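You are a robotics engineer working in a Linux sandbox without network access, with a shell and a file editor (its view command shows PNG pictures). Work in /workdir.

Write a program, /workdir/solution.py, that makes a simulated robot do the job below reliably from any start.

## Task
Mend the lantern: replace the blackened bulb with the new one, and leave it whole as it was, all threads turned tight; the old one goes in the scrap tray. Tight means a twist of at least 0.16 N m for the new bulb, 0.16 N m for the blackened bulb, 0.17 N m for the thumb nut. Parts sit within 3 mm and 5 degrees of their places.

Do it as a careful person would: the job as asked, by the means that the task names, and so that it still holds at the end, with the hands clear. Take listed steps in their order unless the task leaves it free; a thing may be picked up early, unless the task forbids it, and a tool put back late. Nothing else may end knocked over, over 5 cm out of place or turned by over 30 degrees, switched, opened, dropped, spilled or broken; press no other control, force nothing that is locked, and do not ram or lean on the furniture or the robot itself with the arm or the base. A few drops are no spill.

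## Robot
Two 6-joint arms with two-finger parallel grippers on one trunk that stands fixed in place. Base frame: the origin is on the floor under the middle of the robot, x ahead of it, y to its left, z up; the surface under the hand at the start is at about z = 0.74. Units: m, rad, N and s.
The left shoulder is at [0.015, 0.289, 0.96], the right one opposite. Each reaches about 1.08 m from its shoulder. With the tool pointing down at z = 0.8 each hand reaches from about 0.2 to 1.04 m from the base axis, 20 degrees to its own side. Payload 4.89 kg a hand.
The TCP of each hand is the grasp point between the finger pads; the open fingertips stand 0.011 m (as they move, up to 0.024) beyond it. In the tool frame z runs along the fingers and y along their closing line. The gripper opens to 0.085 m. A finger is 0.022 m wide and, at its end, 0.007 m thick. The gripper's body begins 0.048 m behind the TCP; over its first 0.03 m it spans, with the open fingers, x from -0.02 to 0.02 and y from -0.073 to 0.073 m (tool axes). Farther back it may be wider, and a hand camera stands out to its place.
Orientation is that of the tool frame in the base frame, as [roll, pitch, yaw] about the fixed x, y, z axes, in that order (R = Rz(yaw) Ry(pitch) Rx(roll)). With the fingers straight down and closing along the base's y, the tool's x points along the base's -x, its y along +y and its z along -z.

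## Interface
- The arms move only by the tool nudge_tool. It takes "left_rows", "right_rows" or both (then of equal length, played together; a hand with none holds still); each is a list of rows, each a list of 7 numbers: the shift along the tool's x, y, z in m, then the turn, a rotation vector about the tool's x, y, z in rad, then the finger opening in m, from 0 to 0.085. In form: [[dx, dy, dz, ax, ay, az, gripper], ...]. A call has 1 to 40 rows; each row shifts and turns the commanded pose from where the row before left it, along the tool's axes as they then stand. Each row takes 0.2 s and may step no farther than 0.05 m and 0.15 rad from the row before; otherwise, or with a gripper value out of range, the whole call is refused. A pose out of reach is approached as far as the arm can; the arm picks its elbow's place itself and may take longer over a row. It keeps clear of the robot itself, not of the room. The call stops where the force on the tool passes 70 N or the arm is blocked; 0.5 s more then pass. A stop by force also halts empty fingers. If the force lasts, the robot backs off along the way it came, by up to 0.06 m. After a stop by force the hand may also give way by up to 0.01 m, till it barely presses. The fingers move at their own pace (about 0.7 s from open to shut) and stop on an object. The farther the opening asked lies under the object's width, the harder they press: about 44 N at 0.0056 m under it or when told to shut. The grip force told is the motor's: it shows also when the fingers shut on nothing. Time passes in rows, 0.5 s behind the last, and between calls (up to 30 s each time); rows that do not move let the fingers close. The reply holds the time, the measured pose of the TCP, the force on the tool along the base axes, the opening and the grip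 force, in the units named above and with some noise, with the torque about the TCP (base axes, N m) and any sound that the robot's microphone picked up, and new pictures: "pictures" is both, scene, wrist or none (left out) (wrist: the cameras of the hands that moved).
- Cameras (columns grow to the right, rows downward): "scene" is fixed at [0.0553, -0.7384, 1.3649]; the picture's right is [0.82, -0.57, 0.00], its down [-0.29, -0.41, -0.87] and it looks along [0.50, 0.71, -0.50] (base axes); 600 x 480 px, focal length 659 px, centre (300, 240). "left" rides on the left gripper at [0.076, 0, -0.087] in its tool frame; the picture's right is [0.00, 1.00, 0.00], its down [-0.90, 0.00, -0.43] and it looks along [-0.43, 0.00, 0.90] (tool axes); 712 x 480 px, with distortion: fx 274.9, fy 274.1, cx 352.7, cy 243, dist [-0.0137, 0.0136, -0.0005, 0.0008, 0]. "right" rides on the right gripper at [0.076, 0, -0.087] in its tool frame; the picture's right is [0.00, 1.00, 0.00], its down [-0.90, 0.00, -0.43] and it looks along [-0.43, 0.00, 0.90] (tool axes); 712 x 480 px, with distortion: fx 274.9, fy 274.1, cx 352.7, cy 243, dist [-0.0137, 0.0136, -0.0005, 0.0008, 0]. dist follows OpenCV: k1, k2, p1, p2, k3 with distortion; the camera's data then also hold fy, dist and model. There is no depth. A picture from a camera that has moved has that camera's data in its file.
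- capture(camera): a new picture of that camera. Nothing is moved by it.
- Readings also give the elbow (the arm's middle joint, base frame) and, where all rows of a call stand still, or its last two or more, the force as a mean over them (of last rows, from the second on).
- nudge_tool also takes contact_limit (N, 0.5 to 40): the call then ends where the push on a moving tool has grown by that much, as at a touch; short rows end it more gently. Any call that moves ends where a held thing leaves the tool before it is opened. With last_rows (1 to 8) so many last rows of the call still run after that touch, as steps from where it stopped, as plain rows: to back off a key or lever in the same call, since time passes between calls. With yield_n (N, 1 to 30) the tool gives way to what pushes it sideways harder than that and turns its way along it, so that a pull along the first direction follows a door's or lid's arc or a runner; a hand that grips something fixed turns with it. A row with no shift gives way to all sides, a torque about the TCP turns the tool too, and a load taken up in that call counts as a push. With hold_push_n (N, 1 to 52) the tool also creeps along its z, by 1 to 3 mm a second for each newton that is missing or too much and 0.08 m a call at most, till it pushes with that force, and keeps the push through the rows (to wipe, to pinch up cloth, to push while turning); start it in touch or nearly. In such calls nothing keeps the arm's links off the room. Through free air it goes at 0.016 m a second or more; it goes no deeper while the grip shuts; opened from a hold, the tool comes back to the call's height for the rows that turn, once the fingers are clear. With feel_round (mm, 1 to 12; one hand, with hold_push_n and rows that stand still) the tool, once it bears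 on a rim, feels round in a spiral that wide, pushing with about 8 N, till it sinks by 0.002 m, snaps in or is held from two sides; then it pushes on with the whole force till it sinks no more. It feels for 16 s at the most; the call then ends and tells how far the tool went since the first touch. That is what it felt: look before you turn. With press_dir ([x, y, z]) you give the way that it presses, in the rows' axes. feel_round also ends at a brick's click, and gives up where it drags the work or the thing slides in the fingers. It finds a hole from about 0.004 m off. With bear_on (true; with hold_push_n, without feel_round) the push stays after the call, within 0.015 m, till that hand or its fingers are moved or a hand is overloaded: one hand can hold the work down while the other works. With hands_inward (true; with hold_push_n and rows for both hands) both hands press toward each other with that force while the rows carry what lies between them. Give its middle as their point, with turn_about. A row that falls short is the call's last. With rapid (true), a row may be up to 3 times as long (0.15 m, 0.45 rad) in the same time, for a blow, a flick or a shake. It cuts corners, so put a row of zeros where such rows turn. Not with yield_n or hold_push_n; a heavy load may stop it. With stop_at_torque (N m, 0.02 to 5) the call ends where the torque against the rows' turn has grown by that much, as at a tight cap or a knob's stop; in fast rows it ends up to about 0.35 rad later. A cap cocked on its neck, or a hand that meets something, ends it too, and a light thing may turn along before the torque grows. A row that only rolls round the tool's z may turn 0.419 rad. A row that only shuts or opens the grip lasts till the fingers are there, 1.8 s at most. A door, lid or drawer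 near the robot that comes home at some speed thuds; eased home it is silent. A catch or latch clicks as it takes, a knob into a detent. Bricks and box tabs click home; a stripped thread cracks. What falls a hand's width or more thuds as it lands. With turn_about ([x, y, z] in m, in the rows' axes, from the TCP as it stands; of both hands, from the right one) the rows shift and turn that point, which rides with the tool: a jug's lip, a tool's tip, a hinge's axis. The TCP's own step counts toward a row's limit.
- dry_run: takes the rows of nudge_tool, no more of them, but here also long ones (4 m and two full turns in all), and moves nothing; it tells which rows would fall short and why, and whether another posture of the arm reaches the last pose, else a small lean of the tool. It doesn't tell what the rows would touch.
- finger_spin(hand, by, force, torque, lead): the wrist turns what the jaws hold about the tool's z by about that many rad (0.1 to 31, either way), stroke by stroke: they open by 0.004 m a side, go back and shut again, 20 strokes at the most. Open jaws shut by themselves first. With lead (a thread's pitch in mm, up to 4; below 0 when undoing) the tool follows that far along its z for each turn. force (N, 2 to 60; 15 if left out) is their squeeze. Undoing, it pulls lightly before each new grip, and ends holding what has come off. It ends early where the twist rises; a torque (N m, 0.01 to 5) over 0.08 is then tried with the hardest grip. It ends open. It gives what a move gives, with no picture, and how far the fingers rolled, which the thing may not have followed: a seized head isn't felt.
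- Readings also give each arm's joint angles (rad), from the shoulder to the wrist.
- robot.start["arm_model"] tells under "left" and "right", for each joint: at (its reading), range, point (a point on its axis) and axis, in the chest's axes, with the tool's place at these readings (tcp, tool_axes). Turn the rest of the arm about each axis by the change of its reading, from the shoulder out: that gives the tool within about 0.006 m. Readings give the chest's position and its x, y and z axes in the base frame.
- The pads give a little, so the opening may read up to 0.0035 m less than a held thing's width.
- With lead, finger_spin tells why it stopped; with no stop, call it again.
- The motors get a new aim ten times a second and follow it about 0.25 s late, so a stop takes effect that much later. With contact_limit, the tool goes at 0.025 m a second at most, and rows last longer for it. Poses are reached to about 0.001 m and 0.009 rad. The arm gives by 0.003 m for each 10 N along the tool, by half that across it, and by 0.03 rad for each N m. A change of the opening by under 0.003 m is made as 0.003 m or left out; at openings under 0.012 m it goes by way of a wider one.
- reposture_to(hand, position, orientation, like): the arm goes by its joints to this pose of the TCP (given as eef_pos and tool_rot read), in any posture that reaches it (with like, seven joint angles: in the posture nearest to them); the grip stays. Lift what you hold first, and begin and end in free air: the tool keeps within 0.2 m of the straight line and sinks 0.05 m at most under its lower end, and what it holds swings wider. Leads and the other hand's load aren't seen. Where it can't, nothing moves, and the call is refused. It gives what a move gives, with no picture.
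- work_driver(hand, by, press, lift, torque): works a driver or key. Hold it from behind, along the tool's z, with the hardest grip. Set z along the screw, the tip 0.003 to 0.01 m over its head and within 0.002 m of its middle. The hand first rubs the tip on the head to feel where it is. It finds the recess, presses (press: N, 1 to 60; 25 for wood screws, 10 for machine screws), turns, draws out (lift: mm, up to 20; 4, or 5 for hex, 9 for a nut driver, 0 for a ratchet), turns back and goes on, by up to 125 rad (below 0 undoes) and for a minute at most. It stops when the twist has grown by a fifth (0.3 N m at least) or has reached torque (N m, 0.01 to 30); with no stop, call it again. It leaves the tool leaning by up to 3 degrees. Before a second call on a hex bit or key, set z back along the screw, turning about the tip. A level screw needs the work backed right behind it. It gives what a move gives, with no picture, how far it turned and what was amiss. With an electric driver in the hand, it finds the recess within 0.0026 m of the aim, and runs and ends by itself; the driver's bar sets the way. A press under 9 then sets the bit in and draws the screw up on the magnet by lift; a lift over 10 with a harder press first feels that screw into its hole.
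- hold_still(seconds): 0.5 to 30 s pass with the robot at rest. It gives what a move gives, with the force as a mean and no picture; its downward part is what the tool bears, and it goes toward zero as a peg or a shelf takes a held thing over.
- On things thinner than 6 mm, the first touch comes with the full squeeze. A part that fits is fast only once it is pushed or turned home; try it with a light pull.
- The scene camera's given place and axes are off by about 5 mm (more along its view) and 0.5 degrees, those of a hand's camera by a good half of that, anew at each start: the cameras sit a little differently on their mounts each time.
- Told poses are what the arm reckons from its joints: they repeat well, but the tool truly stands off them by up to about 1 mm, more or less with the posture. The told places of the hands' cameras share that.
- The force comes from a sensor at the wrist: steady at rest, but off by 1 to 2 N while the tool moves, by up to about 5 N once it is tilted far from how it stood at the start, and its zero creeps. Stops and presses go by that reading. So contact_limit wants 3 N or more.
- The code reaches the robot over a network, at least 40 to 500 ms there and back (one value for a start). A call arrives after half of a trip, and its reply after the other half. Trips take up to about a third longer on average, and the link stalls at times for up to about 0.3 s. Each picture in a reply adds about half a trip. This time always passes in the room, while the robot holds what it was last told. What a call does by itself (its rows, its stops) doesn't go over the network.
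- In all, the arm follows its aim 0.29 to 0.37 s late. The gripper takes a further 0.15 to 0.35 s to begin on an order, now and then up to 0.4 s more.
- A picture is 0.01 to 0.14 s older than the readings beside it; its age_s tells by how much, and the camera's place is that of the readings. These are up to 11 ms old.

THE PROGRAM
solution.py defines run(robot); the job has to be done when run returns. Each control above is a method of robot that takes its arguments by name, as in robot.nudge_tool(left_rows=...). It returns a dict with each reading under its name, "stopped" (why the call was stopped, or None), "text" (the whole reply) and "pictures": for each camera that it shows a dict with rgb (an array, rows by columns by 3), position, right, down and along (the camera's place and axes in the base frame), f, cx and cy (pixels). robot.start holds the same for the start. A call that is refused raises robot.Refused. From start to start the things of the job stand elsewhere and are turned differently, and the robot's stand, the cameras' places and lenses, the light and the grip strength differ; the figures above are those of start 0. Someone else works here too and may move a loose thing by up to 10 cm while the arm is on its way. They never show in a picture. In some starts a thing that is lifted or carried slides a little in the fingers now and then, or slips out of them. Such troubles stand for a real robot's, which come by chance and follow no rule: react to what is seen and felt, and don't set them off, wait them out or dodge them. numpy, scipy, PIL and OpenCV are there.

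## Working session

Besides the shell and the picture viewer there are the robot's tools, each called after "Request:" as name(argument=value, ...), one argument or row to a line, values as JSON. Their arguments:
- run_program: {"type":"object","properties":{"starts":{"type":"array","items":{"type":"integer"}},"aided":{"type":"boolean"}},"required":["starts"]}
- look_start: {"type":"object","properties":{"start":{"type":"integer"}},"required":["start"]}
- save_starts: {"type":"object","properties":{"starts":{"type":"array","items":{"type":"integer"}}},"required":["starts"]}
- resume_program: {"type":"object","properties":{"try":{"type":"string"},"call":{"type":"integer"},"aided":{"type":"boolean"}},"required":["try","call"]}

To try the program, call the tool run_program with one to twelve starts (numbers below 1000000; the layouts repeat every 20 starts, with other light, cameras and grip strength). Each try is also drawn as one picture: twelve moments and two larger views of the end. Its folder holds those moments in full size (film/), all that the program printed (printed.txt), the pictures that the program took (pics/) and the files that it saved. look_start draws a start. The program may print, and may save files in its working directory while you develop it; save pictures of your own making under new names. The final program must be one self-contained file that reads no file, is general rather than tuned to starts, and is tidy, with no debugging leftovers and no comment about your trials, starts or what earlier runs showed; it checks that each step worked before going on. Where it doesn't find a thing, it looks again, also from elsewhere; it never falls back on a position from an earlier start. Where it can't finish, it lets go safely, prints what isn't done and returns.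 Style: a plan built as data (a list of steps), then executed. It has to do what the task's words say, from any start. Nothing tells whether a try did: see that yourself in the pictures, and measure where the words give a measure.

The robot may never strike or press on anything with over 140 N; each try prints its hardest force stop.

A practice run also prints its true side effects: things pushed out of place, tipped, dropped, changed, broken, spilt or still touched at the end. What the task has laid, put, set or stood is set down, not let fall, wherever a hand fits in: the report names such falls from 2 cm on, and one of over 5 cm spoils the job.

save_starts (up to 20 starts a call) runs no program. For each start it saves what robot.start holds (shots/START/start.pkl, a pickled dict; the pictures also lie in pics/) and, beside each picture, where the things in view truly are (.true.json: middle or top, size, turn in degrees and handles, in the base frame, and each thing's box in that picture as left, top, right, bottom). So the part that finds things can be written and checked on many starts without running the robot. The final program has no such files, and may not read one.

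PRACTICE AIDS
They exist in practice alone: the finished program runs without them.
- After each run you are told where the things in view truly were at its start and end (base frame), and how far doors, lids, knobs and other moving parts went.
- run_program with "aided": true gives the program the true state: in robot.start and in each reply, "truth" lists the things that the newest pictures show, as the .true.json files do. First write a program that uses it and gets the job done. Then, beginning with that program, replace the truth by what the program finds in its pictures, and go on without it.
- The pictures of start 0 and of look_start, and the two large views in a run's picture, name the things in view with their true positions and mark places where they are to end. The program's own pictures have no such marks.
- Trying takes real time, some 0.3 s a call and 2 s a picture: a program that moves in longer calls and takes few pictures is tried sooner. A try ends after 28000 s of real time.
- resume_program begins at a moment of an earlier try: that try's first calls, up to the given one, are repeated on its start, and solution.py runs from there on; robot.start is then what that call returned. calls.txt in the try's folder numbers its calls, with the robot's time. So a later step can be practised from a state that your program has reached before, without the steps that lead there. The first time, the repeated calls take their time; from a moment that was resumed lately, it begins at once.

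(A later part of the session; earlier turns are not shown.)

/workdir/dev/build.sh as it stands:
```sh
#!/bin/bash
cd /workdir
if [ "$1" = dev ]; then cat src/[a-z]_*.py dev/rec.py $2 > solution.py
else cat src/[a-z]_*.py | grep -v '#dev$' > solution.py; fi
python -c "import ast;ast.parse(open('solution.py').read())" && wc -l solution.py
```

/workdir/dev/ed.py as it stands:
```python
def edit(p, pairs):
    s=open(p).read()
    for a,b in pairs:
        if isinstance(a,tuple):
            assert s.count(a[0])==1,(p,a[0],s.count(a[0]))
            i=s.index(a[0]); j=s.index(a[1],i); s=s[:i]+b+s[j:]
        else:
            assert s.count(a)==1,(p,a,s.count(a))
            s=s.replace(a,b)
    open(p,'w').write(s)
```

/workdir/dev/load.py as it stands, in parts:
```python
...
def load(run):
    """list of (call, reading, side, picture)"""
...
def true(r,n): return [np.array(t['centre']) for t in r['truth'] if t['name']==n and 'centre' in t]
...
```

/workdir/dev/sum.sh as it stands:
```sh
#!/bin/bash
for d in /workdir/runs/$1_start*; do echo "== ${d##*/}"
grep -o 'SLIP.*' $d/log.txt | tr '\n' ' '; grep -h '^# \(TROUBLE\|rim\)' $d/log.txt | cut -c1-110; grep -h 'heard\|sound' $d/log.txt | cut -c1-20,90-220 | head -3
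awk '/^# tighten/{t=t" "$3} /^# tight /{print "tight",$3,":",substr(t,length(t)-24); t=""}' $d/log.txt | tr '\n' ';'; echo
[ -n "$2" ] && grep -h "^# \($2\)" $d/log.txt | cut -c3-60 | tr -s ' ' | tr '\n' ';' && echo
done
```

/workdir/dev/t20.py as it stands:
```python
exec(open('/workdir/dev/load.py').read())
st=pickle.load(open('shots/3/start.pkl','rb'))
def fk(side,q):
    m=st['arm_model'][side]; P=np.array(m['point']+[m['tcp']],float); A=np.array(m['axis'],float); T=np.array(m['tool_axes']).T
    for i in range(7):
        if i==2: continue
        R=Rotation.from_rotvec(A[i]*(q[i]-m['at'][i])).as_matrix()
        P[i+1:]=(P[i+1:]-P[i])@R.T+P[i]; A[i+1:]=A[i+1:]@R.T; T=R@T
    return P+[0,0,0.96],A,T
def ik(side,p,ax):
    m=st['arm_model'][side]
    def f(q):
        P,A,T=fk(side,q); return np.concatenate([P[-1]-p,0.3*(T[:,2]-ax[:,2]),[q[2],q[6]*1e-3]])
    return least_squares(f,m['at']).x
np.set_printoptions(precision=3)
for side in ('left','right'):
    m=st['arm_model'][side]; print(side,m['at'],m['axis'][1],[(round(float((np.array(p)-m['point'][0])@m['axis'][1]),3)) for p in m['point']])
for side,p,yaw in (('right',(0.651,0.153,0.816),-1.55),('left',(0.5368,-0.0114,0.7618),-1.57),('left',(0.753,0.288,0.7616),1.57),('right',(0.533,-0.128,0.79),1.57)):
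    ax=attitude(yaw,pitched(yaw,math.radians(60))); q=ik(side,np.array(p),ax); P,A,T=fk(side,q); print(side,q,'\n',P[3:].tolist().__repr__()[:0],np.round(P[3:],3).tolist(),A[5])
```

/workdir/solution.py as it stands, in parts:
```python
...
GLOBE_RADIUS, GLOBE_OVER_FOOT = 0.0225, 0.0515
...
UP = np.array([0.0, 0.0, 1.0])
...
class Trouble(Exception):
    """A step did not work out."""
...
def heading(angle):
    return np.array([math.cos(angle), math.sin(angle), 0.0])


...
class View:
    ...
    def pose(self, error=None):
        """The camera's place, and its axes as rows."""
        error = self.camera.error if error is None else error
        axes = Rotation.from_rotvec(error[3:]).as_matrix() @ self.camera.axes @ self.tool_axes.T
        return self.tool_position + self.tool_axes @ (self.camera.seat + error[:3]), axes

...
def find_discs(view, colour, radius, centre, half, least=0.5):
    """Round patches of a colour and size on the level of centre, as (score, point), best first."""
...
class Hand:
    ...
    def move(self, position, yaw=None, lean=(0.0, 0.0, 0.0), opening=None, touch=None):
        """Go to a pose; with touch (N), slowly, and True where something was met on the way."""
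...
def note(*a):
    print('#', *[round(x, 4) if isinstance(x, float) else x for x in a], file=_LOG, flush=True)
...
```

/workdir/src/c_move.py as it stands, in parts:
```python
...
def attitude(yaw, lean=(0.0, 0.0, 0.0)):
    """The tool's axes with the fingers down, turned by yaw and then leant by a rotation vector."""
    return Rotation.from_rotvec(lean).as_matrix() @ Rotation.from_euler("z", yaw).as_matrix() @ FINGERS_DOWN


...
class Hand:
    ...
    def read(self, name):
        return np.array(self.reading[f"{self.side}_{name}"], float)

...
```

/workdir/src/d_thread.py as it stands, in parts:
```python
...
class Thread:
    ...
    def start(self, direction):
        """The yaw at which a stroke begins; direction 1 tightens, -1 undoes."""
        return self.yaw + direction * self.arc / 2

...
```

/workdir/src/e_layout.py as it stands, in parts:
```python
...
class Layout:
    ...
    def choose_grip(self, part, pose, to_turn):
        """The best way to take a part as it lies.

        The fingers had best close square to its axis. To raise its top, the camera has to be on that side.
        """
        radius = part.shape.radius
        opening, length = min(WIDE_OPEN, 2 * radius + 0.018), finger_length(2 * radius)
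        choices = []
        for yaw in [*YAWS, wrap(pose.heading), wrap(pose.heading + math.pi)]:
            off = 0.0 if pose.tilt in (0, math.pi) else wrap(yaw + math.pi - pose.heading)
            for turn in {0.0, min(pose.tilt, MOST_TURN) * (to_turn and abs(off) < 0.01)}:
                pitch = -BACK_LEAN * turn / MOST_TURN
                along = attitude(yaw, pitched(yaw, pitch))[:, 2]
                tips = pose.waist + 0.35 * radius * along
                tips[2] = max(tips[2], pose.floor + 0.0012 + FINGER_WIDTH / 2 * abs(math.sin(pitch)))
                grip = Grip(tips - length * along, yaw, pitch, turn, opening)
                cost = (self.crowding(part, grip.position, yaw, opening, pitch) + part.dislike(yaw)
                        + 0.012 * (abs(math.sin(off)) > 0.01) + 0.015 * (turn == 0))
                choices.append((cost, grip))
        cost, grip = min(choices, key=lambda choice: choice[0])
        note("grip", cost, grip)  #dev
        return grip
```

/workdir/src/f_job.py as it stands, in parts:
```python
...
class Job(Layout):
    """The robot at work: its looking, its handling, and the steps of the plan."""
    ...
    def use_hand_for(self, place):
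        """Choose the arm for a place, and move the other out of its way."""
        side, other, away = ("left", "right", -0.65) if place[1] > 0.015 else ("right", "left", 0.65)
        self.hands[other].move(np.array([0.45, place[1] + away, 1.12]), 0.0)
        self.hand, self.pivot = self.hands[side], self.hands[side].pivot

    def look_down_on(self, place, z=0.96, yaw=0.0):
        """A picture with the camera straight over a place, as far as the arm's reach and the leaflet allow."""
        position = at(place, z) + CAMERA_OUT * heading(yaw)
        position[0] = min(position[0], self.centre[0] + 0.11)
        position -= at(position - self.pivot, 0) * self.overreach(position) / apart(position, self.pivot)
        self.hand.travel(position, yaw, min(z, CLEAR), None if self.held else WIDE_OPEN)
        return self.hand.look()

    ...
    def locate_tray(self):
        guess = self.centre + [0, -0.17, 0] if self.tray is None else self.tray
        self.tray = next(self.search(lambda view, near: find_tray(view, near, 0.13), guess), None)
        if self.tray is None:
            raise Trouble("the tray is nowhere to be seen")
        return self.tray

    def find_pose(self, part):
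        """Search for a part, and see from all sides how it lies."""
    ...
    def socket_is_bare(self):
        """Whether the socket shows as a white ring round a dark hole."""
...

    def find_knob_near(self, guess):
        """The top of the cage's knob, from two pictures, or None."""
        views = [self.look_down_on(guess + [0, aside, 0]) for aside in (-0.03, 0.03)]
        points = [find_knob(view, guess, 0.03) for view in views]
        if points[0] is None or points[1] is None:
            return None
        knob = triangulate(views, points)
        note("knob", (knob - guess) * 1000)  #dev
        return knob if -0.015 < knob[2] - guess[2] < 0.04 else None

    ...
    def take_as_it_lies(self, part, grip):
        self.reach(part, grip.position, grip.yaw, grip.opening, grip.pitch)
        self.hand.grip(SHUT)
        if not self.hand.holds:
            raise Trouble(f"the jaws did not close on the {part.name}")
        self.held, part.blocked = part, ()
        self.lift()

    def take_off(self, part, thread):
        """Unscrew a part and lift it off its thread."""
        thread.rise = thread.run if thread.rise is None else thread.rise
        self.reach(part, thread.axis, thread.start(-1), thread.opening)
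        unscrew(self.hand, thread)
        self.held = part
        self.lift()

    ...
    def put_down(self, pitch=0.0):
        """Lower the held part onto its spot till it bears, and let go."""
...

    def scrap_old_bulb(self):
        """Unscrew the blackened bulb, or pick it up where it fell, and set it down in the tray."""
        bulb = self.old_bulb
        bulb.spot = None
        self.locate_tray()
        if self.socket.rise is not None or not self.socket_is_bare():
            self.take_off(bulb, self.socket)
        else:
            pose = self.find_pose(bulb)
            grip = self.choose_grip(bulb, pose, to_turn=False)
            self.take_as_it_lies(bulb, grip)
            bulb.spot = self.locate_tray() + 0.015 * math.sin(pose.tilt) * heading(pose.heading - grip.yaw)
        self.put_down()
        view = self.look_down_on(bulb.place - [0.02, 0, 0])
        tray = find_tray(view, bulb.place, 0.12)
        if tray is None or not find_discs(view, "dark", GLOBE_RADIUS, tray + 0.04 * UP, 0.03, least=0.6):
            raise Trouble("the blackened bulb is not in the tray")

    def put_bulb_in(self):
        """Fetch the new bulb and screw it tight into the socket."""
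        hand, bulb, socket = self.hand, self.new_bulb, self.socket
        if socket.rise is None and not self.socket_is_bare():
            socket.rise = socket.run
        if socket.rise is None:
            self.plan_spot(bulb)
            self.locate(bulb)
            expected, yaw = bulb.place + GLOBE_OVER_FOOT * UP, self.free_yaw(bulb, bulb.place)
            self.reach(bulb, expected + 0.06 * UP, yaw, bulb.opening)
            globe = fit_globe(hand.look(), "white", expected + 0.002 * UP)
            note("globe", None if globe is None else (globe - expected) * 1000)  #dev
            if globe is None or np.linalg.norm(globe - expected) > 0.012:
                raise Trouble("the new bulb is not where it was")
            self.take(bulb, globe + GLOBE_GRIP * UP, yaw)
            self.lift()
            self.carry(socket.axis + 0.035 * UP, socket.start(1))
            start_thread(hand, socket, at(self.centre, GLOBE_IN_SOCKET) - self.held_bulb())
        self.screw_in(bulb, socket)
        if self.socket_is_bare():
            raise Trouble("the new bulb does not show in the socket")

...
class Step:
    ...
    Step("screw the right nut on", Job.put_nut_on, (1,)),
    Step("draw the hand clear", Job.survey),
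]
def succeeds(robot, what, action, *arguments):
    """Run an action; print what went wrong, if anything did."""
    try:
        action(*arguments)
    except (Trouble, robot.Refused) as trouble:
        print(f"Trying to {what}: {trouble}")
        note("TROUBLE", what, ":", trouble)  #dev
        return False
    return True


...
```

Request:
run_program(
  starts=[101,119,100],
  aided=true,
)

```text
start 101: the program ran to its end; ended at 1112 s after 577 calls; force stops 0; side effects: none; picture: runs/020_start101/film.png
truly, at the start (base frame, m): caged glass middle [0.713, 0.14, 0.824], turned -90.0 degrees; new bulb middle [0.608, 0.276, 0.781], turned -81.0 degrees; thumb nut middle [0.713, 0.202, 0.782], turned -90.0 degrees; thumb nut middle [0.713, 0.078, 0.782], turned -90.0 degrees; blackened bulb middle [0.713, 0.14, 0.807], turned -90.0 degrees; scrap tray top [0.678, -0.03, 0.744], turned 90.0 degrees; brown mailer right wall top middle [0.643, 0.504, 0.741], turned to 0.0 degrees (shut 90.0, open 0.0); brown mailer right inner wall middle [0.643, 0.467, 0.741], turned to 0.0 degrees (shut 90.0, open 0.0); brown mailer right outer wall middle [0.643, 0.542, 0.741], turned to -0.0 degrees (shut 90.0, open 0.0); brown mailer right front ear middle [0.556, 0.556, 0.741], turned to -0.0 degrees (shut 90.0, open 0.0); scrap tray middle [0.678, -0.03, 0.757], turned -90.0 degrees; socket lid middle [0.822, 0.445, 0.794], turned to -0.0 degrees (shut 0.0, open 115.0); brown mailer right back ear middle [0.73, 0.556, 0.741], turned to 0.0 degrees (shut 90.0, open 0.0); green sample socket middle [0.818, 0.445, 0.768], turned -90.0 degrees; brown mailer middle [0.643, 0.67, 0.741], turned -90.0 degrees; brown mailer front wall middle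 [0.555, 0.67, 0.741], turned to 0.0 degrees (shut 90.0, open 0.0)
truly, at the end (base frame, m): caged glass middle [0.713, 0.141, 0.824], turned -90.0 degrees; new bulb middle [0.713, 0.14, 0.807], turned 174.0 degrees; thumb nut middle [0.713, 0.202, 0.782], turned -72.0 degrees; thumb nut middle [0.713, 0.078, 0.782], turned 46.0 degrees; blackened bulb middle [0.678, -0.03, 0.781], turned 84.0 degrees; scrap tray top [0.678, -0.03, 0.744], turned 90.0 degrees; bulb holder middle [0.613, 0.246, 0.75], turned -81.0 degrees; scrap tray middle [0.678, -0.03, 0.757], turned -90.0 degrees; rocker switch middle [0.673, -0.42, 0.753], turned -90.0 degrees
truly, parts that move: brown mailer right wall top turns from 90 (shut) to 0 (open) degrees: 0 at the start, 0 to 0 on the way, 0 at the end; brown mailer right inner wall turns from 90 (shut) to 0 (open) degrees: 0 at the start, 0 to 0 on the way, 0 at the end; brown mailer right outer wall turns from 90 (shut) to 0 (open) degrees: -0 at the start, -0 to -0 on the way, -0 at the end; brown mailer right front ear turns from 90 (shut) to 0 (open) degrees: -0 at the start, -0 to -0 on the way, -0 at the end; socket lid turns from 0 (shut) to 115 (open) degrees: -0 at the start, -0 to -0 on the way, -0 at the end; brown mailer right back ear turns from 90 (shut) to 0 (open) degrees: 0 at the start, 0 to 0 on the way, 0 at the end; brown mailer front wall turns from 90 (shut) to 0 (open) degrees: 0 at the start, 0 to 0 on the way, 0 at the end; brown mailer back wall turns from 90 (shut) to 0 (open) degrees: -0 at the start, -0 to -0 on the way, -0 at the end
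The lantern is mended.

start 119: the program ran to its end; ended at 1058 s after 570 calls; force stops 0; side effects: none; picture: runs/020_start119/film.png
truly, at the start (base frame, m): caged glass middle [0.563, 0.14, 0.824], turned -90.0 degrees; new bulb middle [0.389, 0.165, 0.781], turned -89.0 degrees; thumb nut middle [0.563, 0.202, 0.782], turned -90.0 degrees; thumb nut middle [0.563, 0.078, 0.782], turned -90.0 degrees; blackened bulb middle [0.563, 0.14, 0.807], turned -90.0 degrees; scrap tray top [0.528, -0.03, 0.744], turned 90.0 degrees; socket lid middle [0.672, 0.445, 0.794], turned to -0.0 degrees (shut 0.0, open 115.0); green bus bar middle [0.588, -0.155, 0.747], turned 0.0 degrees; brown bus bar middle [0.588, -0.195, 0.747], turned 0.0 degrees; green sample socket middle [0.668, 0.445, 0.768], turned -90.0 degrees; scrap tray middle [0.528, -0.03, 0.757], turned -90.0 degrees; blue bus bar middle [0.588, -0.235, 0.747], turned 0.0 degrees; strip gland middle [0.528, -0.287, 0.752], turned -180.0 degrees; cartridge fuse middle [0.733, -0.21, 0.76], turned -90.0 degrees; brown mailer right back ear middle [0.58, 0.556, 0.741], turned to 0.0 degrees (shut 90.0, open 0.0); brown mailer right lid wing middle [0.668, 0.562, 0.741], turned to 0.0 degrees (shut 90.0, open 0.0)
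truly, at the end (base frame, m): caged glass middle [0.563, 0.14, 0.824], turned -90.0 degrees; new bulb middle [0.563, 0.14, 0.807], turned 165.0 degrees; thumb nut middle [0.563, 0.202, 0.782], turned -71.0 degrees; thumb nut middle [0.563, 0.078, 0.782], turned -44.0 degrees; blackened bulb middle [0.528, -0.03, 0.781], turned 83.0 degrees; scrap tray top [0.528, -0.03, 0.744], turned 90.0 degrees; bulb holder middle [0.389, 0.135, 0.75], turned -89.0 degrees; scrap tray middle [0.528, -0.03, 0.757], turned -90.0 degrees; rocker switch middle [0.523, -0.42, 0.753], turned -90.0 degrees; terminal block middle [0.523, -0.365, 0.747], turned -90.0 degrees; strip base middle [0.618, -0.435, 0.769], turned -90.0 degrees; strip gland middle [0.528, -0.287, 0.752], turned -180.0 degrees
truly, parts that move: socket lid turns from 0 (shut) to 115 (open) degrees: -0 at the start, -0 to -0 on the way, -0 at the end; brown mailer right back ear turns from 90 (shut) to 0 (open) degrees: 0 at the start, 0 to 0 on the way, 0 at the end; brown mailer right lid wing turns from 90 (shut) to 0 (open) degrees: 0 at the start, 0 to 0 on the way, 0 at the end; brown mailer right inner wall turns from 90 (shut) to 0 (open) degrees: 0 at the start, 0 to 0 on the way, 0 at the end; brown mailer right wall top turns from 90 (shut) to 0 (open) degrees: 0 at the start, 0 to 0 on the way, 0 at the end; brown mailer right outer wall turns from 90 (shut) to 0 (open) degrees: -0 at the start, -0 to -0 on the way, -0 at the end; brown mailer right front ear turns from 90 (shut) to 0 (open) degrees: -0 at the start, -0 to -0 on the way, -0 at the end
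The lantern is mended.

start 100: the program ran to its end; ended at 1111 s after 568 calls; force stops 0; side effects: none; picture: runs/020_start100/film.png
truly, at the start (base frame, m): caged glass middle [0.563, -0.06, 0.824], turned -90.0 degrees; new bulb middle [0.392, -0.011, 0.781], turned -73.0 degrees; thumb nut middle [0.563, 0.002, 0.782], turned -90.0 degrees; thumb nut middle [0.563, -0.122, 0.782], turned -90.0 degrees; blackened bulb middle [0.563, -0.06, 0.807], turned -90.0 degrees; scrap tray top [0.528, -0.23, 0.744], turned 90.0 degrees; blue bus bar middle [0.588, -0.435, 0.747], turned 0.0 degrees; cartridge fuse middle [0.733, -0.41, 0.76], turned -90.0 degrees; strip gland middle [0.528, -0.487, 0.752], turned -180.0 degrees; brown bus bar middle [0.588, -0.395, 0.747], turned 0.0 degrees; fuse block middle [0.733, -0.41, 0.747], turned -90.0 degrees; green bus bar middle [0.588, -0.355, 0.747], turned 0.0 degrees; terminal block middle [0.523, -0.565, 0.747], turned -90.0 degrees; strip base middle [0.618, -0.635, 0.769], turned -90.0 degrees; strip hood middle [0.733, -0.635, 0.759], turned -90.0 degrees; rocker switch middle [0.523, -0.62, 0.753], turned -90.0 degrees
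truly, at the end (base frame, m): caged glass middle [0.563, -0.06, 0.824], turned -90.0 degrees; new bulb middle [0.563, -0.06, 0.807], turned -102.0 degrees; thumb nut middle [0.563, 0.002, 0.782], turned -93.0 degrees; thumb nut middle [0.563, -0.122, 0.782], turned -46.0 degrees; blackened bulb middle [0.529, -0.23, 0.781], turned 85.0 degrees; scrap tray top [0.528, -0.23, 0.744], turned 90.0 degrees; bulb holder middle [0.401, -0.039, 0.75], turned -73.0 degrees; scrap tray middle [0.528, -0.23, 0.757], turned -90.0 degrees; brown mailer left outer wall middle [0.493, 0.598, 0.741], turned to -0.0 degrees (shut 90.0, open 0.0); brown mailer left front ear middle [0.406, 0.584, 0.741], turned to -0.0 degrees (shut 90.0, open 0.0); brown mailer left wall top middle [0.493, 0.636, 0.741], turned to 0.0 degrees (shut 90.0, open 0.0); brown mailer left inner wall middle [0.493, 0.673, 0.741], turned to 0.0 degrees (shut 90.0, open 0.0); brown mailer left back ear middle [0.58, 0.584, 0.741], turned to 0.0 degrees (shut 90.0, open 0.0); brown mailer middle [0.493, 0.47, 0.741], turned -90.0 degrees; brown mailer front wall middle [0.405, 0.47, 0.741], turned to 0.0 degrees (shut 90.0, open 0.0); socket lid middle [0.672, 0.695, 0.794], turned to -0.0 degrees (shut 0.0, open 115.0)
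truly, parts that move: brown mailer front wall turns from 90 (shut) to 0 (open) degrees: 0 at the start, 0 to 0 on the way, 0 at the end; brown mailer left front ear turns from 90 (shut) to 0 (open) degrees: -0 at the start, -0 to -0 on the way, -0 at the end; brown mailer right front ear turns from 90 (shut) to 0 (open) degrees: -0 at the start, -0 to -0 on the way, -0 at the end; brown mailer left outer wall turns from 90 (shut) to 0 (open) degrees: -0 at the start, -0 to -0 on the way, -0 at the end; brown mailer back wall turns from 90 (shut) to 0 (open) degrees: -0 at the start, -0 to -0 on the way, -0 at the end; brown mailer right outer wall turns from 90 (shut) to 0 (open) degrees: -0 at the start, -0 to -0 on the way, -0 at the end; brown mailer left wall top turns from 90 (shut) to 0 (open) degrees: 0 at the start, 0 to 0 on the way, 0 at the end; brown mailer left inner wall turns from 90 (shut) to 0 (open) degrees: 0 at the start, 0 to 0 on the way, 0 at the end
The lantern is mended.
```

```bash
cd /workdir; dev/sum.sh 020 'pose\|stands\|free\|nut on\|held\|calib\|socket\|globe\|knob'
```

```text
== 020_start100
tight 0.0001 :  0.19 0.26 0.27 0.29 0.31;tight -0.0001 :  0.19 0.32 0.17 0.38 0.36;tight -0.0 :  0.11 0.29 0.22 0.3 0.35;
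calibrated 15 0.2113 {0: array([0.5633, 0.0026, 0.789 ]), ;stands thumb nut [ 0.1466 0.0951 14. ];stands thumb nut [ 0.0881 0.2787 14. ];knob [ 0.235 -0.3797 -1.9966];stands cage [-0.1878 -0.4675 2.5 ];socket 0.23096338 0.98995936;pose [393.2073 -10.1024 791.5 ] 0.74 0 -180 [0.9111 0.72;free 0.7409;stands new bulb [-0.7333 -0.5748 55.4255];globe [ 0.2043 -0.3468 4.2341];held bulb [0.8575 0.0494 7.6798];socket 1.0716375 1.0390134;stands cage [-0.1707 -0.0619 2.5 ];held cage [ -0.6289 0.2135 120.9992] 0.3637 0.1239;held cage [ -0.7423 0.2722 121.0035] 0.1215 0.124;held cage [ -0.6218 0.2764 121.0033] 0.1557 0.1239;knob [ 0.4514 -0.5817 -1.923 ];stands thumb nut [ 0.1391 0.175 14. ];held nut [-0.138 0.033 12.5005];held nut [-0.1259 0.0146 12.5 ];nut on [ 0.1781 0.2905 -12.5 ];stands thumb nut [-0.2407 -0.1729 14. ];held nut [-0.3776 -0.0231 12.4971];held nut [-0.3819 -0.0267 12.5012];nut on [ 0.048 -0.0324 -12.5 ];
== 020_start101
tight 0.0001 :  0.22 0.26 0.28 0.28;tight -0.0001 : 5 0.26 0.3 0.25 0.33 0.36;tight -0.0001 :  0.29 0.22 0.25 0.32 0.28;
calibrated 15 0.2244 {0: array([0.7128, 0.2023, 0.789 ]), ;stands thumb nut [-0.4442 -0.5159 14. ];stands thumb nut [-0.4669 0.2298 14. ];knob [ 0.0047 -0.0278 -1.4387];stands cage [-0.6636 0.1214 2.5 ];socket 0.25421706 1.2281188;pose [607.6764 275.0789 791.5 ] 0.74 0 -180 [0.9359 0.69;free 0.7226;stands new bulb [-0.057 0.3762 56.3955];globe [ 0.1376 -0.0095 4.7918];held bulb [ 0.5525 -0.0119 8.2 ];socket 1.1910363 1.1469519;stands cage [-0.1069 -0.1934 2.5 ];held cage [ -1.0735 0.071 121. ] -0.0842 0.1244;held cage [ -1.0987 0.0772 121. ] -0.0717 0.1244;held cage [ -1.0525 -0.0489 121.0033] 0.0476 0.1245;knob [-0.3505 0.892 -1.6951];stands thumb nut [-0.179 0.2985 14. ];held nut [-0.2867 0.0663 12.4988];held nut [-0.3081 0.0659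 12.5024];nut on [ 0.2467 0.4379 -12.5 ];stands thumb nut [ 0.1425 -0.4398 14. ];held nut [ 0.4402 0.0439 12.4986];held nut [ 0.4045 -0.0054 12.4992];nut on [ 0.0489 -0.0801 -12.5 ];
== 020_start119
tight 0.0 :  0.22 0.26 0.26 0.32 0.31;tight -0.0001 :  0.26 0.33 0.26 0.32 0.28;tight -0.0 :  0.27 0.32 0.29;
calibrated 14 0.1404 {0: array([0.5633, 0.202 , 0.789 ]), ;stands thumb nut [-0.2782 -0.537 14. ];stands thumb nut [-0.4024 -0.8472 14. ];knob [ 0.0763 -0.1916 -1.4004];stands cage [-0.3844 0.5865 2.5 ];socket 0.26541263 1.1958241;pose [389.4481 164.5323 791.5 ] 0.74 0 -180 [0.9231 0.73;free 0.7323;stands new bulb [-0.2989 0.0911 55.4574];globe [0.0399 0.2714 4.253 ];held bulb [-0.26 0.0119 8.14 ];socket 1.2321033 1.1959022;stands cage [-0.1079 -0.2967 2.5 ];held cage [ -0.3564 -0.435 120.9995] 0.0717 0.1244;held cage [ -0.3163 -0.403 120.9995] 0.0818 0.1244;held cage [ -0.3905 -0.3952 120.999 ] 0.0687 0.1246;knob [ 0.1596 0.0714 -2.3778];stands thumb nut [ 0.2579 -0.0858 14. ];held nut [-0.1612 -0.2092 12.5004];held nut [-0.1765 -0.2119 12.4994];nut on [ -0.0834 0.5659 -12.5 ];stands thumb nut [-0.1719 -0.177 14. ];held nut [-0.0388 -0.105 12.5001];held nut [-0.0394 -0.104 12.4999];nut on [ 0.2446 -0.0562 -12.5 ];
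```

View /workdir/runs/020_start101/film.png

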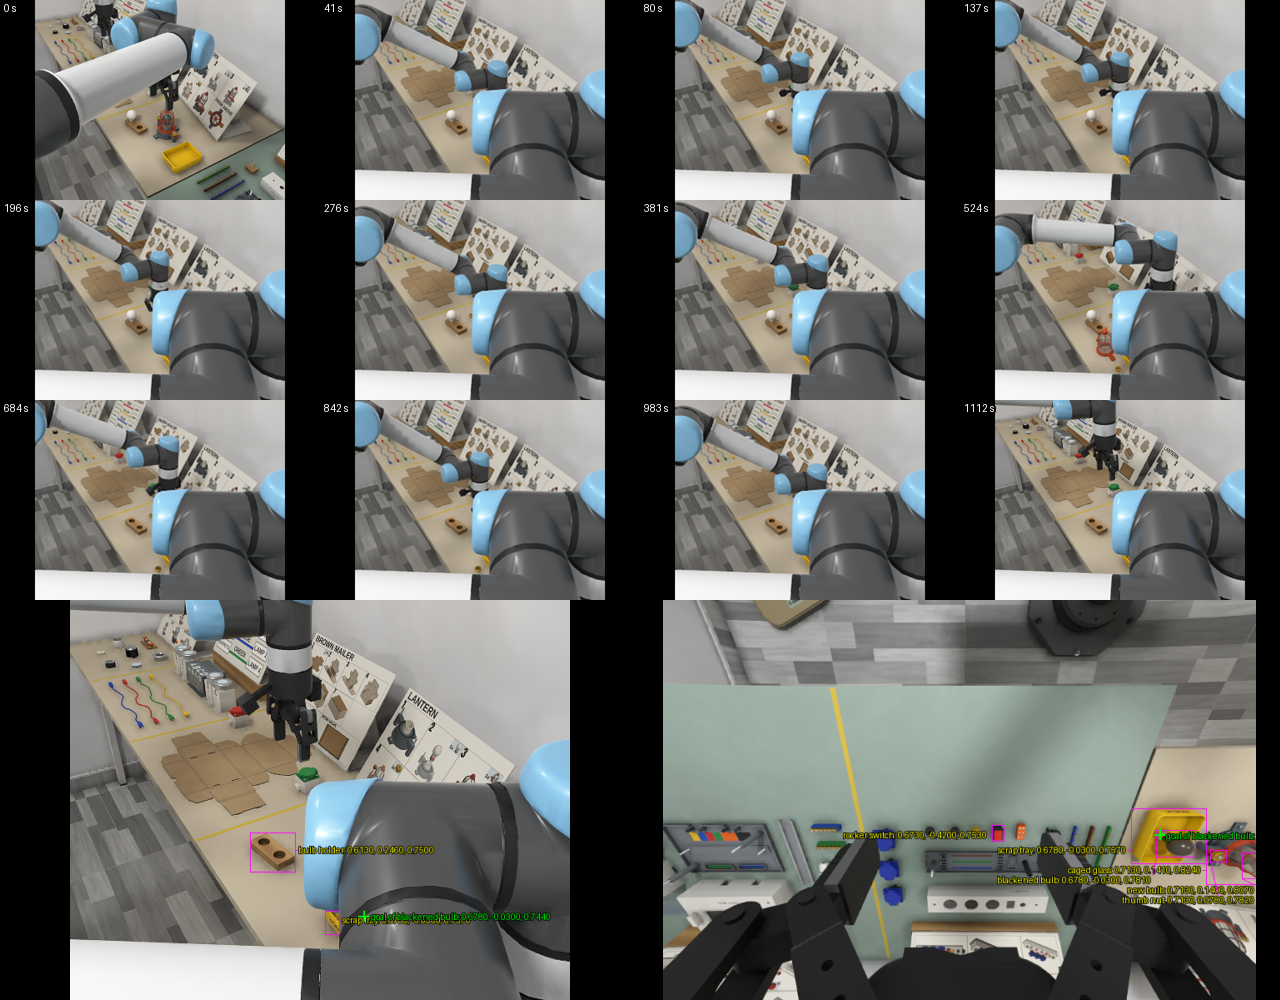

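```bash
cd /workdir; cat dev/x2.py | cut -c1-200; ls runs/016_start21 | head; cat > /tmp/t.py <<'EOF'
src=open('/workdir/dev/t20.py').read().split("np.set_printoptions")[0]
exec(src)
for Lx in (0.563,0.713):
  for Ly in (0.04,0.14):
    cam=np.array([Lx-0.508,Ly-0.678,1.365])
    for park in ((0.45,Ly-0.65,1.12),(0.45,Ly-0.55,1.0),(0.35,Ly-0.5,0.98),(0.55,Ly-0.55,0.95),(0.6,Ly-0.6,0.95),(0.7,Ly-0.6,1.0)):
        q=ik('right',np.array(park),attitude(0.0)); P,A,T=fk('right',q)
        d=min(np.linalg.norm(np.linspace(a,b,30)-cam,axis=1).min() for a,b in zip(P,P[1:]))
        print(Lx,Ly,np.round(park,2),round(d,3),np.round(P[3],2),np.round(P[4],2))
EOF
python /tmp/t.py
```

```text
def _near(job,name,p):
    return min([t for t in job.hand.reading['truth'] if t['name']==name and 'centre' in t],key=lambda t:apart(t['centre'],p))
def _drop(job,part,name,z,d):
    hand=job.hand; d=np.array(d)
    hand.travel(at(part.place-d,z),0.0,part.over)
    rows=hand.rows_to(at(part.place+d,z),0.0,step=0.03)
    for r in rows: r[6]=part.width+0.012
    try: hand.play(rows)
    except Trouble: pass
    job.held=None; hand.opening=part.width+0.012; hand.rest()
    job.look_down_on(part.place,0.98,opening=0.06); job.survey()
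    t=_near(job,name,part.place); note('DROP',name,z,(np.array(t['centre'])-part.place)*1000,t['yaw'],t['tilt'])
    c=np.array(t['centre'])
    if c[2]>0.7:
        job.look_down_on(c); hand.move(at(c,0.86),0.0); hand.look()
        if name=='thumb nut': hand.move(at(c,0.81),0.0); hand.look(); hand.move(at(c,0.86),0.0)
    return t
def _exp(robot):
    job=Job(robot); job.find_lantern(); job.measure_lantern(); job.choose_places(); hand=job.hand
    for nut,stud in zip(job.nuts,job.studs):
        job.take_off(nut,stud); home=nut.place.copy()
        for z in (0.80,0.84,0.84,CLEAR,CLEAR,CLEAR):
            nut.place=home
            t=_drop(job,nut,'thumb nut',z,[0.015,0,0] if z>0.82 else [0,0,0])
            if t['tilt']>10 or abs(t['centre'][2]-0.747)>0.002: break
            try: job.take(nut,np.array(t['centre'])+(0.007+NUT_GRIP)*UP,job.free_yaw(np.array(t['centre'])))
            except Trouble: break
        else: job.put_down()
        nut.place=at(t['centre'],BENCH); nut.resting=True
    job.choose_places(); cage=job.cage
    job.take(cage,at(job.centre,KNOB_TOP+KNOB_GRIP),job.turn)
    t=_drop(job,cage,'caged glass',cage.over,[0.015,0,0]); cage.place=at(t['centre'],BENCH); cage.resting=True
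    for bulb,name in ((job.old_bulb,'blackened bulb'),(job.new_bulb,'new bulb')):
        b=BenchMap(job.survey(),job.centre); sc=np.minimum(b.room,0.07)-0.1*b.distance(job.centre)-np.maximum(b.points[...,0]-job.centre[0],0)
        bulb.place=b.points.reshape(-1,3)[sc.argmax()]
        if bulb is job.old_bulb: job.take_off(bulb,job.socket)
        else:
            c=np.array(_near(job,name,job.centre)['centre']); job.take(bulb,c+(0.0145+GLOBE_GRIP)*UP,0.0)
        _drop(job,bulb,name,CLEAR if bulb is job.old_bulb else 0.865,[0.015,0,0])
    job.survey()
_run=_exp
calls.txt
film
film.png
log.pkl
log.txt
pics
printed.txt
solution.py
0.563 0.04 [ 0.45 -0.61  1.12] 0.167 [ 0.01 -0.36  1.38] [ 0.29 -0.63  1.36]
0.563 0.04 [ 0.45 -0.51  1.  ] 0.203 [-0.01 -0.36  1.38] [ 0.3  -0.56  1.24]
0.563 0.04 [ 0.35 -0.46  0.98] 0.228 [-0.11 -0.29  1.32] [ 0.2  -0.51  1.22]
0.563 0.04 [ 0.55 -0.51  0.95] 0.205 [ 0.1  -0.43  1.38] [ 0.4  -0.58  1.19]
0.563 0.04 [ 0.6  -0.56  0.95] 0.201 [ 0.15 -0.46  1.37] [ 0.45 -0.62  1.19]
0.563 0.04 [ 0.7  -0.56  1.  ] 0.223 [ 0.21 -0.48  1.35] [ 0.56 -0.63  1.24]
0.563 0.14 [ 0.45 -0.51  1.12] 0.109 [-0.03 -0.35  1.37] [ 0.3  -0.56  1.36]
0.563 0.14 [ 0.45 -0.41  1.  ] 0.126 [-0.04 -0.38  1.37] [ 0.31 -0.5   1.24]
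0.563 0.14 [ 0.35 -0.36  0.98] 0.158 [-0.14 -0.36  1.33] [ 0.22 -0.46  1.22]
0.563 0.14 [ 0.55 -0.41  0.95] 0.124 [ 0.09 -0.42  1.38] [ 0.42 -0.51  1.19]
0.563 0.14 [ 0.6  -0.46  0.95] 0.13 [ 0.14 -0.44  1.38] [ 0.46 -0.55  1.19]
0.563 0.14 [ 0.7  -0.46  1.  ] 0.175 [ 0.21 -0.45  1.36] [ 0.57 -0.56  1.24]
0.713 0.04 [ 0.45 -0.61  1.12] 0.063 [ 0.01 -0.36  1.38] [ 0.29 -0.63  1.36]
0.713 0.04 [ 0.45 -0.51  1.  ] 0.153 [-0.01 -0.36  1.38] [ 0.3  -0.56  1.24]
0.713 0.04 [ 0.35 -0.46  0.98] 0.195 [-0.11 -0.29  1.32] [ 0.2  -0.51  1.22]
0.713 0.04 [ 0.55 -0.51  0.95] 0.159 [ 0.1  -0.43  1.38] [ 0.4  -0.58  1.19]
0.713 0.04 [ 0.6  -0.56  0.95] 0.141 [ 0.15 -0.46  1.37] [ 0.45 -0.62  1.19]
0.713 0.04 [ 0.7  -0.56  1.  ] 0.149 [ 0.21 -0.48  1.35] [ 0.56 -0.63  1.24]
0.713 0.14 [ 0.45 -0.51  1.12] 0.029 [-0.03 -0.35  1.37] [ 0.3  -0.56  1.36]
0.713 0.14 [ 0.45 -0.41  1.  ] 0.112 [-0.04 -0.38  1.37] [ 0.31 -0.5   1.24]
0.713 0.14 [ 0.35 -0.36  0.98] 0.162 [-0.14 -0.36  1.33] [ 0.22 -0.46  1.22]
0.713 0.14 [ 0.55 -0.41  0.95] 0.099 [ 0.09 -0.42  1.38] [ 0.42 -0.51  1.19]
0.713 0.14 [ 0.6  -0.46  0.95] 0.08 [ 0.14 -0.44  1.38] [ 0.46 -0.55  1.19]
0.713 0.14 [ 0.7  -0.46  1.  ] 0.083 [ 0.21 -0.45  1.36] [ 0.57 -0.56  1.24]
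```

```bash
cd /workdir; cat > /tmp/t.py <<'EOF'
src=open('/workdir/dev/t20.py').read().split("np.set_printoptions")[0]
exec(src)
import glob
cams=[]
for s in range(20):
    st2=pickle.load(open(f'shots/{s}/start.pkl','rb'))
    tr=json.load(open(glob.glob(f'shots/{s}/**/*scene*.true.json',recursive=True)[0]))
    tr=tr if isinstance(tr,list) else tr.get('things',tr)
    c=[t for t in tr if t['name']=='caged glass']
    cams.append((np.array(st2['pictures']['scene']['position']),c[0]['centre'] if c else None, st2['right_eef_pos'], st2['left_eef_pos']))
for c in cams: print(np.round(c[0],2),c[1],np.round(c[2],2),np.round(c[3],2))
for x,dy,z in ((0.45,0.65,1.12),(0.35,0.5,0.98),(0.35,0.6,0.98),(0.35,0.65,0.98),(0.3,0.6,0.98),(0.32,0.62,0.98),(0.35,0.55,1.0)):
    ds=[]
    for cam,L,_,_ in cams:
        Ly=cam[1]+0.678
        if Ly<0.015: continue
        q=ik('right',np.array([x,Ly-dy,z]),attitude(0.0)); P,A,T=fk('right',q)
        ds.append(min(np.linalg.norm(np.linspace(a,b,30)-cam,axis=1).min() for a,b in zip(P,P[1:])))
    print(x,dy,z,np.round(min(ds),3),np.round(q,2),np.round(P[3],2))
EOF
sed -i '1i import json' /tmp/t.py; python /tmp/t.py
```

```text
[ 0.06 -0.74  1.36] [0.563, -0.06, 0.824] [ 0.53 -0.34  1.04] [0.55 0.11 1.05]
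[ 0.26 -0.09  1.59] [0.713, 0.14, 0.824] [ 0.55 -0.09  1.02] [0.62 0.43 1.08]
[ 0.32 -0.06  1.68] [0.663, 0.04, 0.824] [ 0.61 -0.22  1.03] [0.62 0.32 1.02]
[ 0.02 -0.88  1.6 ] [0.613, -0.06, 0.824] [ 0.59 -0.27  1.06] [0.54 0.14 1.01]
[0.18 0.45 1.62] [0.613, 0.04, 0.824] [ 0.6  -0.3   1.04] [0.63 0.37 1.02]
[0.19 0.68 1.4 ] [0.613, 0.09, 0.824] [ 0.52 -0.2   1.1 ] [0.68 0.35 1.09]
[ 0.09 -0.22  1.59] [0.613, 0.04, 0.824] [ 0.52 -0.2   1.  ] [0.61 0.34 1.  ]
[0.17 0.01 1.67] [0.563, 0.09, 0.824] [ 0.55 -0.11  1.02] [0.51 0.36 1.  ]
[0.47 0.06 1.75] [0.663, 0.09, 0.824] [ 0.55 -0.13  1.01] [0.55 0.35 1.04]
[0.04 0.55 1.35] [0.613, 0.04, 0.824] [ 0.58 -0.25  1.06] [0.65 0.24 1.  ]
[ 0.05 -0.83  1.51] [0.613, 0.04, 0.824] [ 0.53 -0.18  1.05] [0.56 0.31 1.09]
[0.32 0.13 1.71] [0.613, 0.04, 0.824] [ 0.6  -0.21  1.1 ] [0.66 0.27 1.01]
[ 0.25 -0.22  1.7 ] [0.663, -0.01, 0.824] [ 0.67 -0.38  1.03] [0.57 0.19 1.03]
[0.19 0.71 1.34] [0.563, 0.04, 0.824] [ 0.53 -0.17  1.02] [0.55 0.29 1.08]
[ 0.3  -0.72  1.31] [0.663, -0.06, 0.824] [ 0.7  -0.39  1.04] [0.65 0.22 1.06]
[ 0.25 -0.92  1.66] [0.613, -0.06, 0.824] [ 0.52 -0.3   1.07] [0.54 0.16 1.1 ]
[0.07 0.09 1.56] [0.563, -0.06, 0.824] [ 0.68 -0.38  1.  ] [0.67 0.13 1.  ]
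[ 0.13 -0.24  1.55] [0.613, 0.09, 0.824] [ 0.58 -0.16  1.06] [0.57 0.33 1.01]
[0.15 0.35 1.56] [0.563, -0.01, 0.824] [ 0.65 -0.3   1.06] [0.58 0.18 1.09]
[0.17 0.84 1.39] [0.563, 0.14, 0.824] [ 0.59 -0.06  1.05] [0.64 0.47 1.02]
0.45 0.65 1.12 0.237 [ 1.12  1.32  0.    0.    2.    1.46 -0.22] [ 0.23 -0.05  1.07]
0.35 0.5 0.98 0.245 [ 1.22  1.46 -0.   -0.    2.17  1.45 -0.18] [ 0.2  -0.02  1.01]
0.35 0.6 0.98 0.284 [ 1.2   1.43  0.    0.    2.07  1.46 -0.21] [ 0.2  -0.02  1.02]
0.35 0.65 0.98 0.302 [ 1.2   1.42  0.   -0.    2.01  1.47 -0.25] [ 0.21 -0.03  1.02]
0.3 0.6 0.98 0.303 [ 1.24  1.43  0.   -0.    2.06  1.46 -0.24] [ 0.19 -0.02  1.02]
0.32 0.62 0.98 0.304 [ 1.22  1.43 -0.    0.    2.04  1.47 -0.24] [ 0.2  -0.02  1.02]
0.35 0.55 1.0 0.261 [ 1.21  1.43 -0.   -0.    2.11  1.45 -0.21] [ 0.2  -0.02  1.02]
```

```bash
cd /workdir; cat > /tmp/e1.py <<'EOF'
exec(open('/workdir/dev/ed.py').read())
edit('src/f_job.py', [
('self.hands[other].move(np.array([0.45, place[1] + away, 1.12]), 0.0)','self.hands[other].move(np.array([0.4, place[1] + away, 1.0]), 0.0)'),
('''    def find_knob_near(self, guess):''','''    def old_bulb_is_in_tray(self):
        view = self.look_down_on(self.locate_tray() - [0.02, 0, 0])
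        discs = find_discs(view, "dark", GLOBE_RADIUS, self.tray + 0.04 * UP, 0.03, least=0.6)
        note("in tray", discs)  #dev
        return bool(discs)

    def find_knob_near(self, guess):'''),
(('''    def scrap_old_bulb(self):''','''    def put_bulb_in(self):'''),
'''    def scrap_old_bulb(self):
        """Unscrew the blackened bulb and set it down in the tray."""
        self.old_bulb.spot = None
        self.locate_tray()
        if self.socket.rise is not None or not self.socket_is_bare():
            self.take_off(self.old_bulb, self.socket)
            self.put_down()
        self.check_tray()

    def check_tray(self):
        """See that the blackened bulb is where it was set down in the tray; else fetch it from where it lies."""
        bulb = self.old_bulb
        if bulb.stands and self.old_bulb_is_in_tray():
            return
        bulb.spot, pose = None, self.find_pose(bulb)
        grip = self.choose_grip(bulb, pose, to_turn=False)
        self.take_as_it_lies(bulb, grip)
        bulb.spot = self.locate_tray() + 0.015 * math.sin(pose.tilt) * heading(pose.heading - grip.yaw)
        self.put_down()
        if not self.old_bulb_is_in_tray():
            raise Trouble("the blackened bulb is not in the tray")

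'''),
('''    Step("draw the hand clear"''','''    Step("see that the blackened bulb is still in the tray", Job.check_tray, tries=3),
    Step("draw the hand clear"'''),
('except (Trouble, robot.Refused) as trouble:','except (Trouble, robot.Refused, np.linalg.LinAlgError, cv2.error) as trouble:'),
])
edit('src/e_layout.py', [
('''        cost, grip = min(choices, key=lambda choice: choice[0])
        note("grip", cost, grip)  #dev
        return grip''','''        note("grip", min(choices, key=lambda choice: choice[0]))  #dev
        return min(choices, key=lambda choice: choice[0])[1]'''),
])
EOF
python /tmp/e1.py; dev/build.sh; cat dev/lint.py | head -30; python dev/lint.py; python -m pyflakes solution.py 2>&1 | head; awk 'length>120{print FILENAME": "FNR}' solution.py; grep -n 'note(\|start [0-9]\|trial\|run 0' solution.py
```

```text
1503 solution.py
import ast,builtins,sys,symtable
src=open('/workdir/solution.py').read(); t=symtable.symtable(src,'s','exec'); top={s.get_name() for s in t.get_symbols() if s.is_assigned() or s.is_imported() or s.is_namespace()}
used=set()
def walk(t):
    for s in t.get_symbols():
        if s.is_referenced() and (s.is_global() or t.get_type()=='module'):
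            used.add(s.get_name())
            if s.get_name() not in top and not hasattr(builtins,s.get_name()): print('undefined',s.get_name(),'in',t.get_name())
    for c in t.get_children(): walk(c)
walk(t); print('unused',sorted(top-used))
tree=ast.parse(src); defs={n.name for c in ast.walk(tree) if isinstance(c,ast.ClassDef) for n in c.body if isinstance(n,ast.FunctionDef)}
attrs={n.attr for n in ast.walk(tree) if isinstance(n,ast.Attribute)}
stores={n.attr for n in ast.walk(tree) if isinstance(n,ast.Attribute) and isinstance(n.ctx,ast.Store)}|{n.target.id for n in ast.walk(tree) if isinstance(n,ast.AnnAssign)}
print('unused methods',sorted(d for d in defs-attrs if d[:2]!='__'))
print('unknown attrs',sorted({n.attr for n in ast.walk(tree) if isinstance(n,ast.Attribute) and isinstance(n.value,ast.Name) and n.value.id in('self','hand','view','job','part','thread','Job')}-defs-stores))
print('long lines',[i+1 for i,l in enumerate(src.split('\n')) if len(l)>120][:20])
unused ['run']
unused methods []
unknown attrs ['HALF', 'STEP']
long lines []
python3.13: No module named pyflakes
458:        trials = []
465:            trials.append((gain.max(), Pose(waist + at(cell - reach, 0) * step, floor, tilt, turn), shades, cell))
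466:        _, pose, shades, (i, j) = max(trials, key=lambda trial: trial[0])
```

```bash
cd /workdir; sed -i 's/trials = \[\]/candidates = []/; s/trials.append((gain.max(), Pose(waist + at(cell - reach, 0) \* step, floor, tilt, turn), shades, cell))/pose = Pose(waist + at(cell - reach, 0) * step, floor, tilt, turn)\n            candidates.append((gain.max(), pose, shades, cell))/; s/max(trials, key=lambda trial: trial\[0\])/max(candidates, key=lambda candidate: candidate[0])/' src/b_see.py; dev/build.sh; python dev/lint.py; sed -n 452,470p solution.py; mkdir -p dev/v3; cp src/*.py solution.py dev/v3/
```

```text
1504 solution.py
unused ['run']
unused methods []
unknown attrs ['HALF', 'STEP']
long lines []
    middle = at(guess, floor + shape.radius)
    for _ in range(2):
        points = grid(middle, (half + reach) * step, step)
        patches = [view.sample(view.colour(shape.colour), points) for view in views]
        patches = [np.maximum(patch, ndimage.binary_fill_holes(ndimage.binary_closing(patch > 0.4)))
                   for patch in patches]
        candidates = []
        for tilt, turn in poses:
            rings = rings_of(shape, tilt, turn)
            waist = at(middle, floor - rings[..., 2].min())
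            shades = [silhouette(view, waist + rings, middle, step, half) for view in views]
            gain = sum(cv2.matchTemplate(2 * patch - 1, shade, cv2.TM_CCORR) for patch, shade in zip(patches, shades))
            cell = np.array(np.unravel_index(gain.argmax(), gain.shape))
            pose = Pose(waist + at(cell - reach, 0) * step, floor, tilt, turn)
            candidates.append((gain.max(), pose, shades, cell))
        _, pose, shades, (i, j) = max(candidates, key=lambda candidate: candidate[0])
        middle = pose.waist
    fits = []
    for patch, shade in zip(patches, shades):
```

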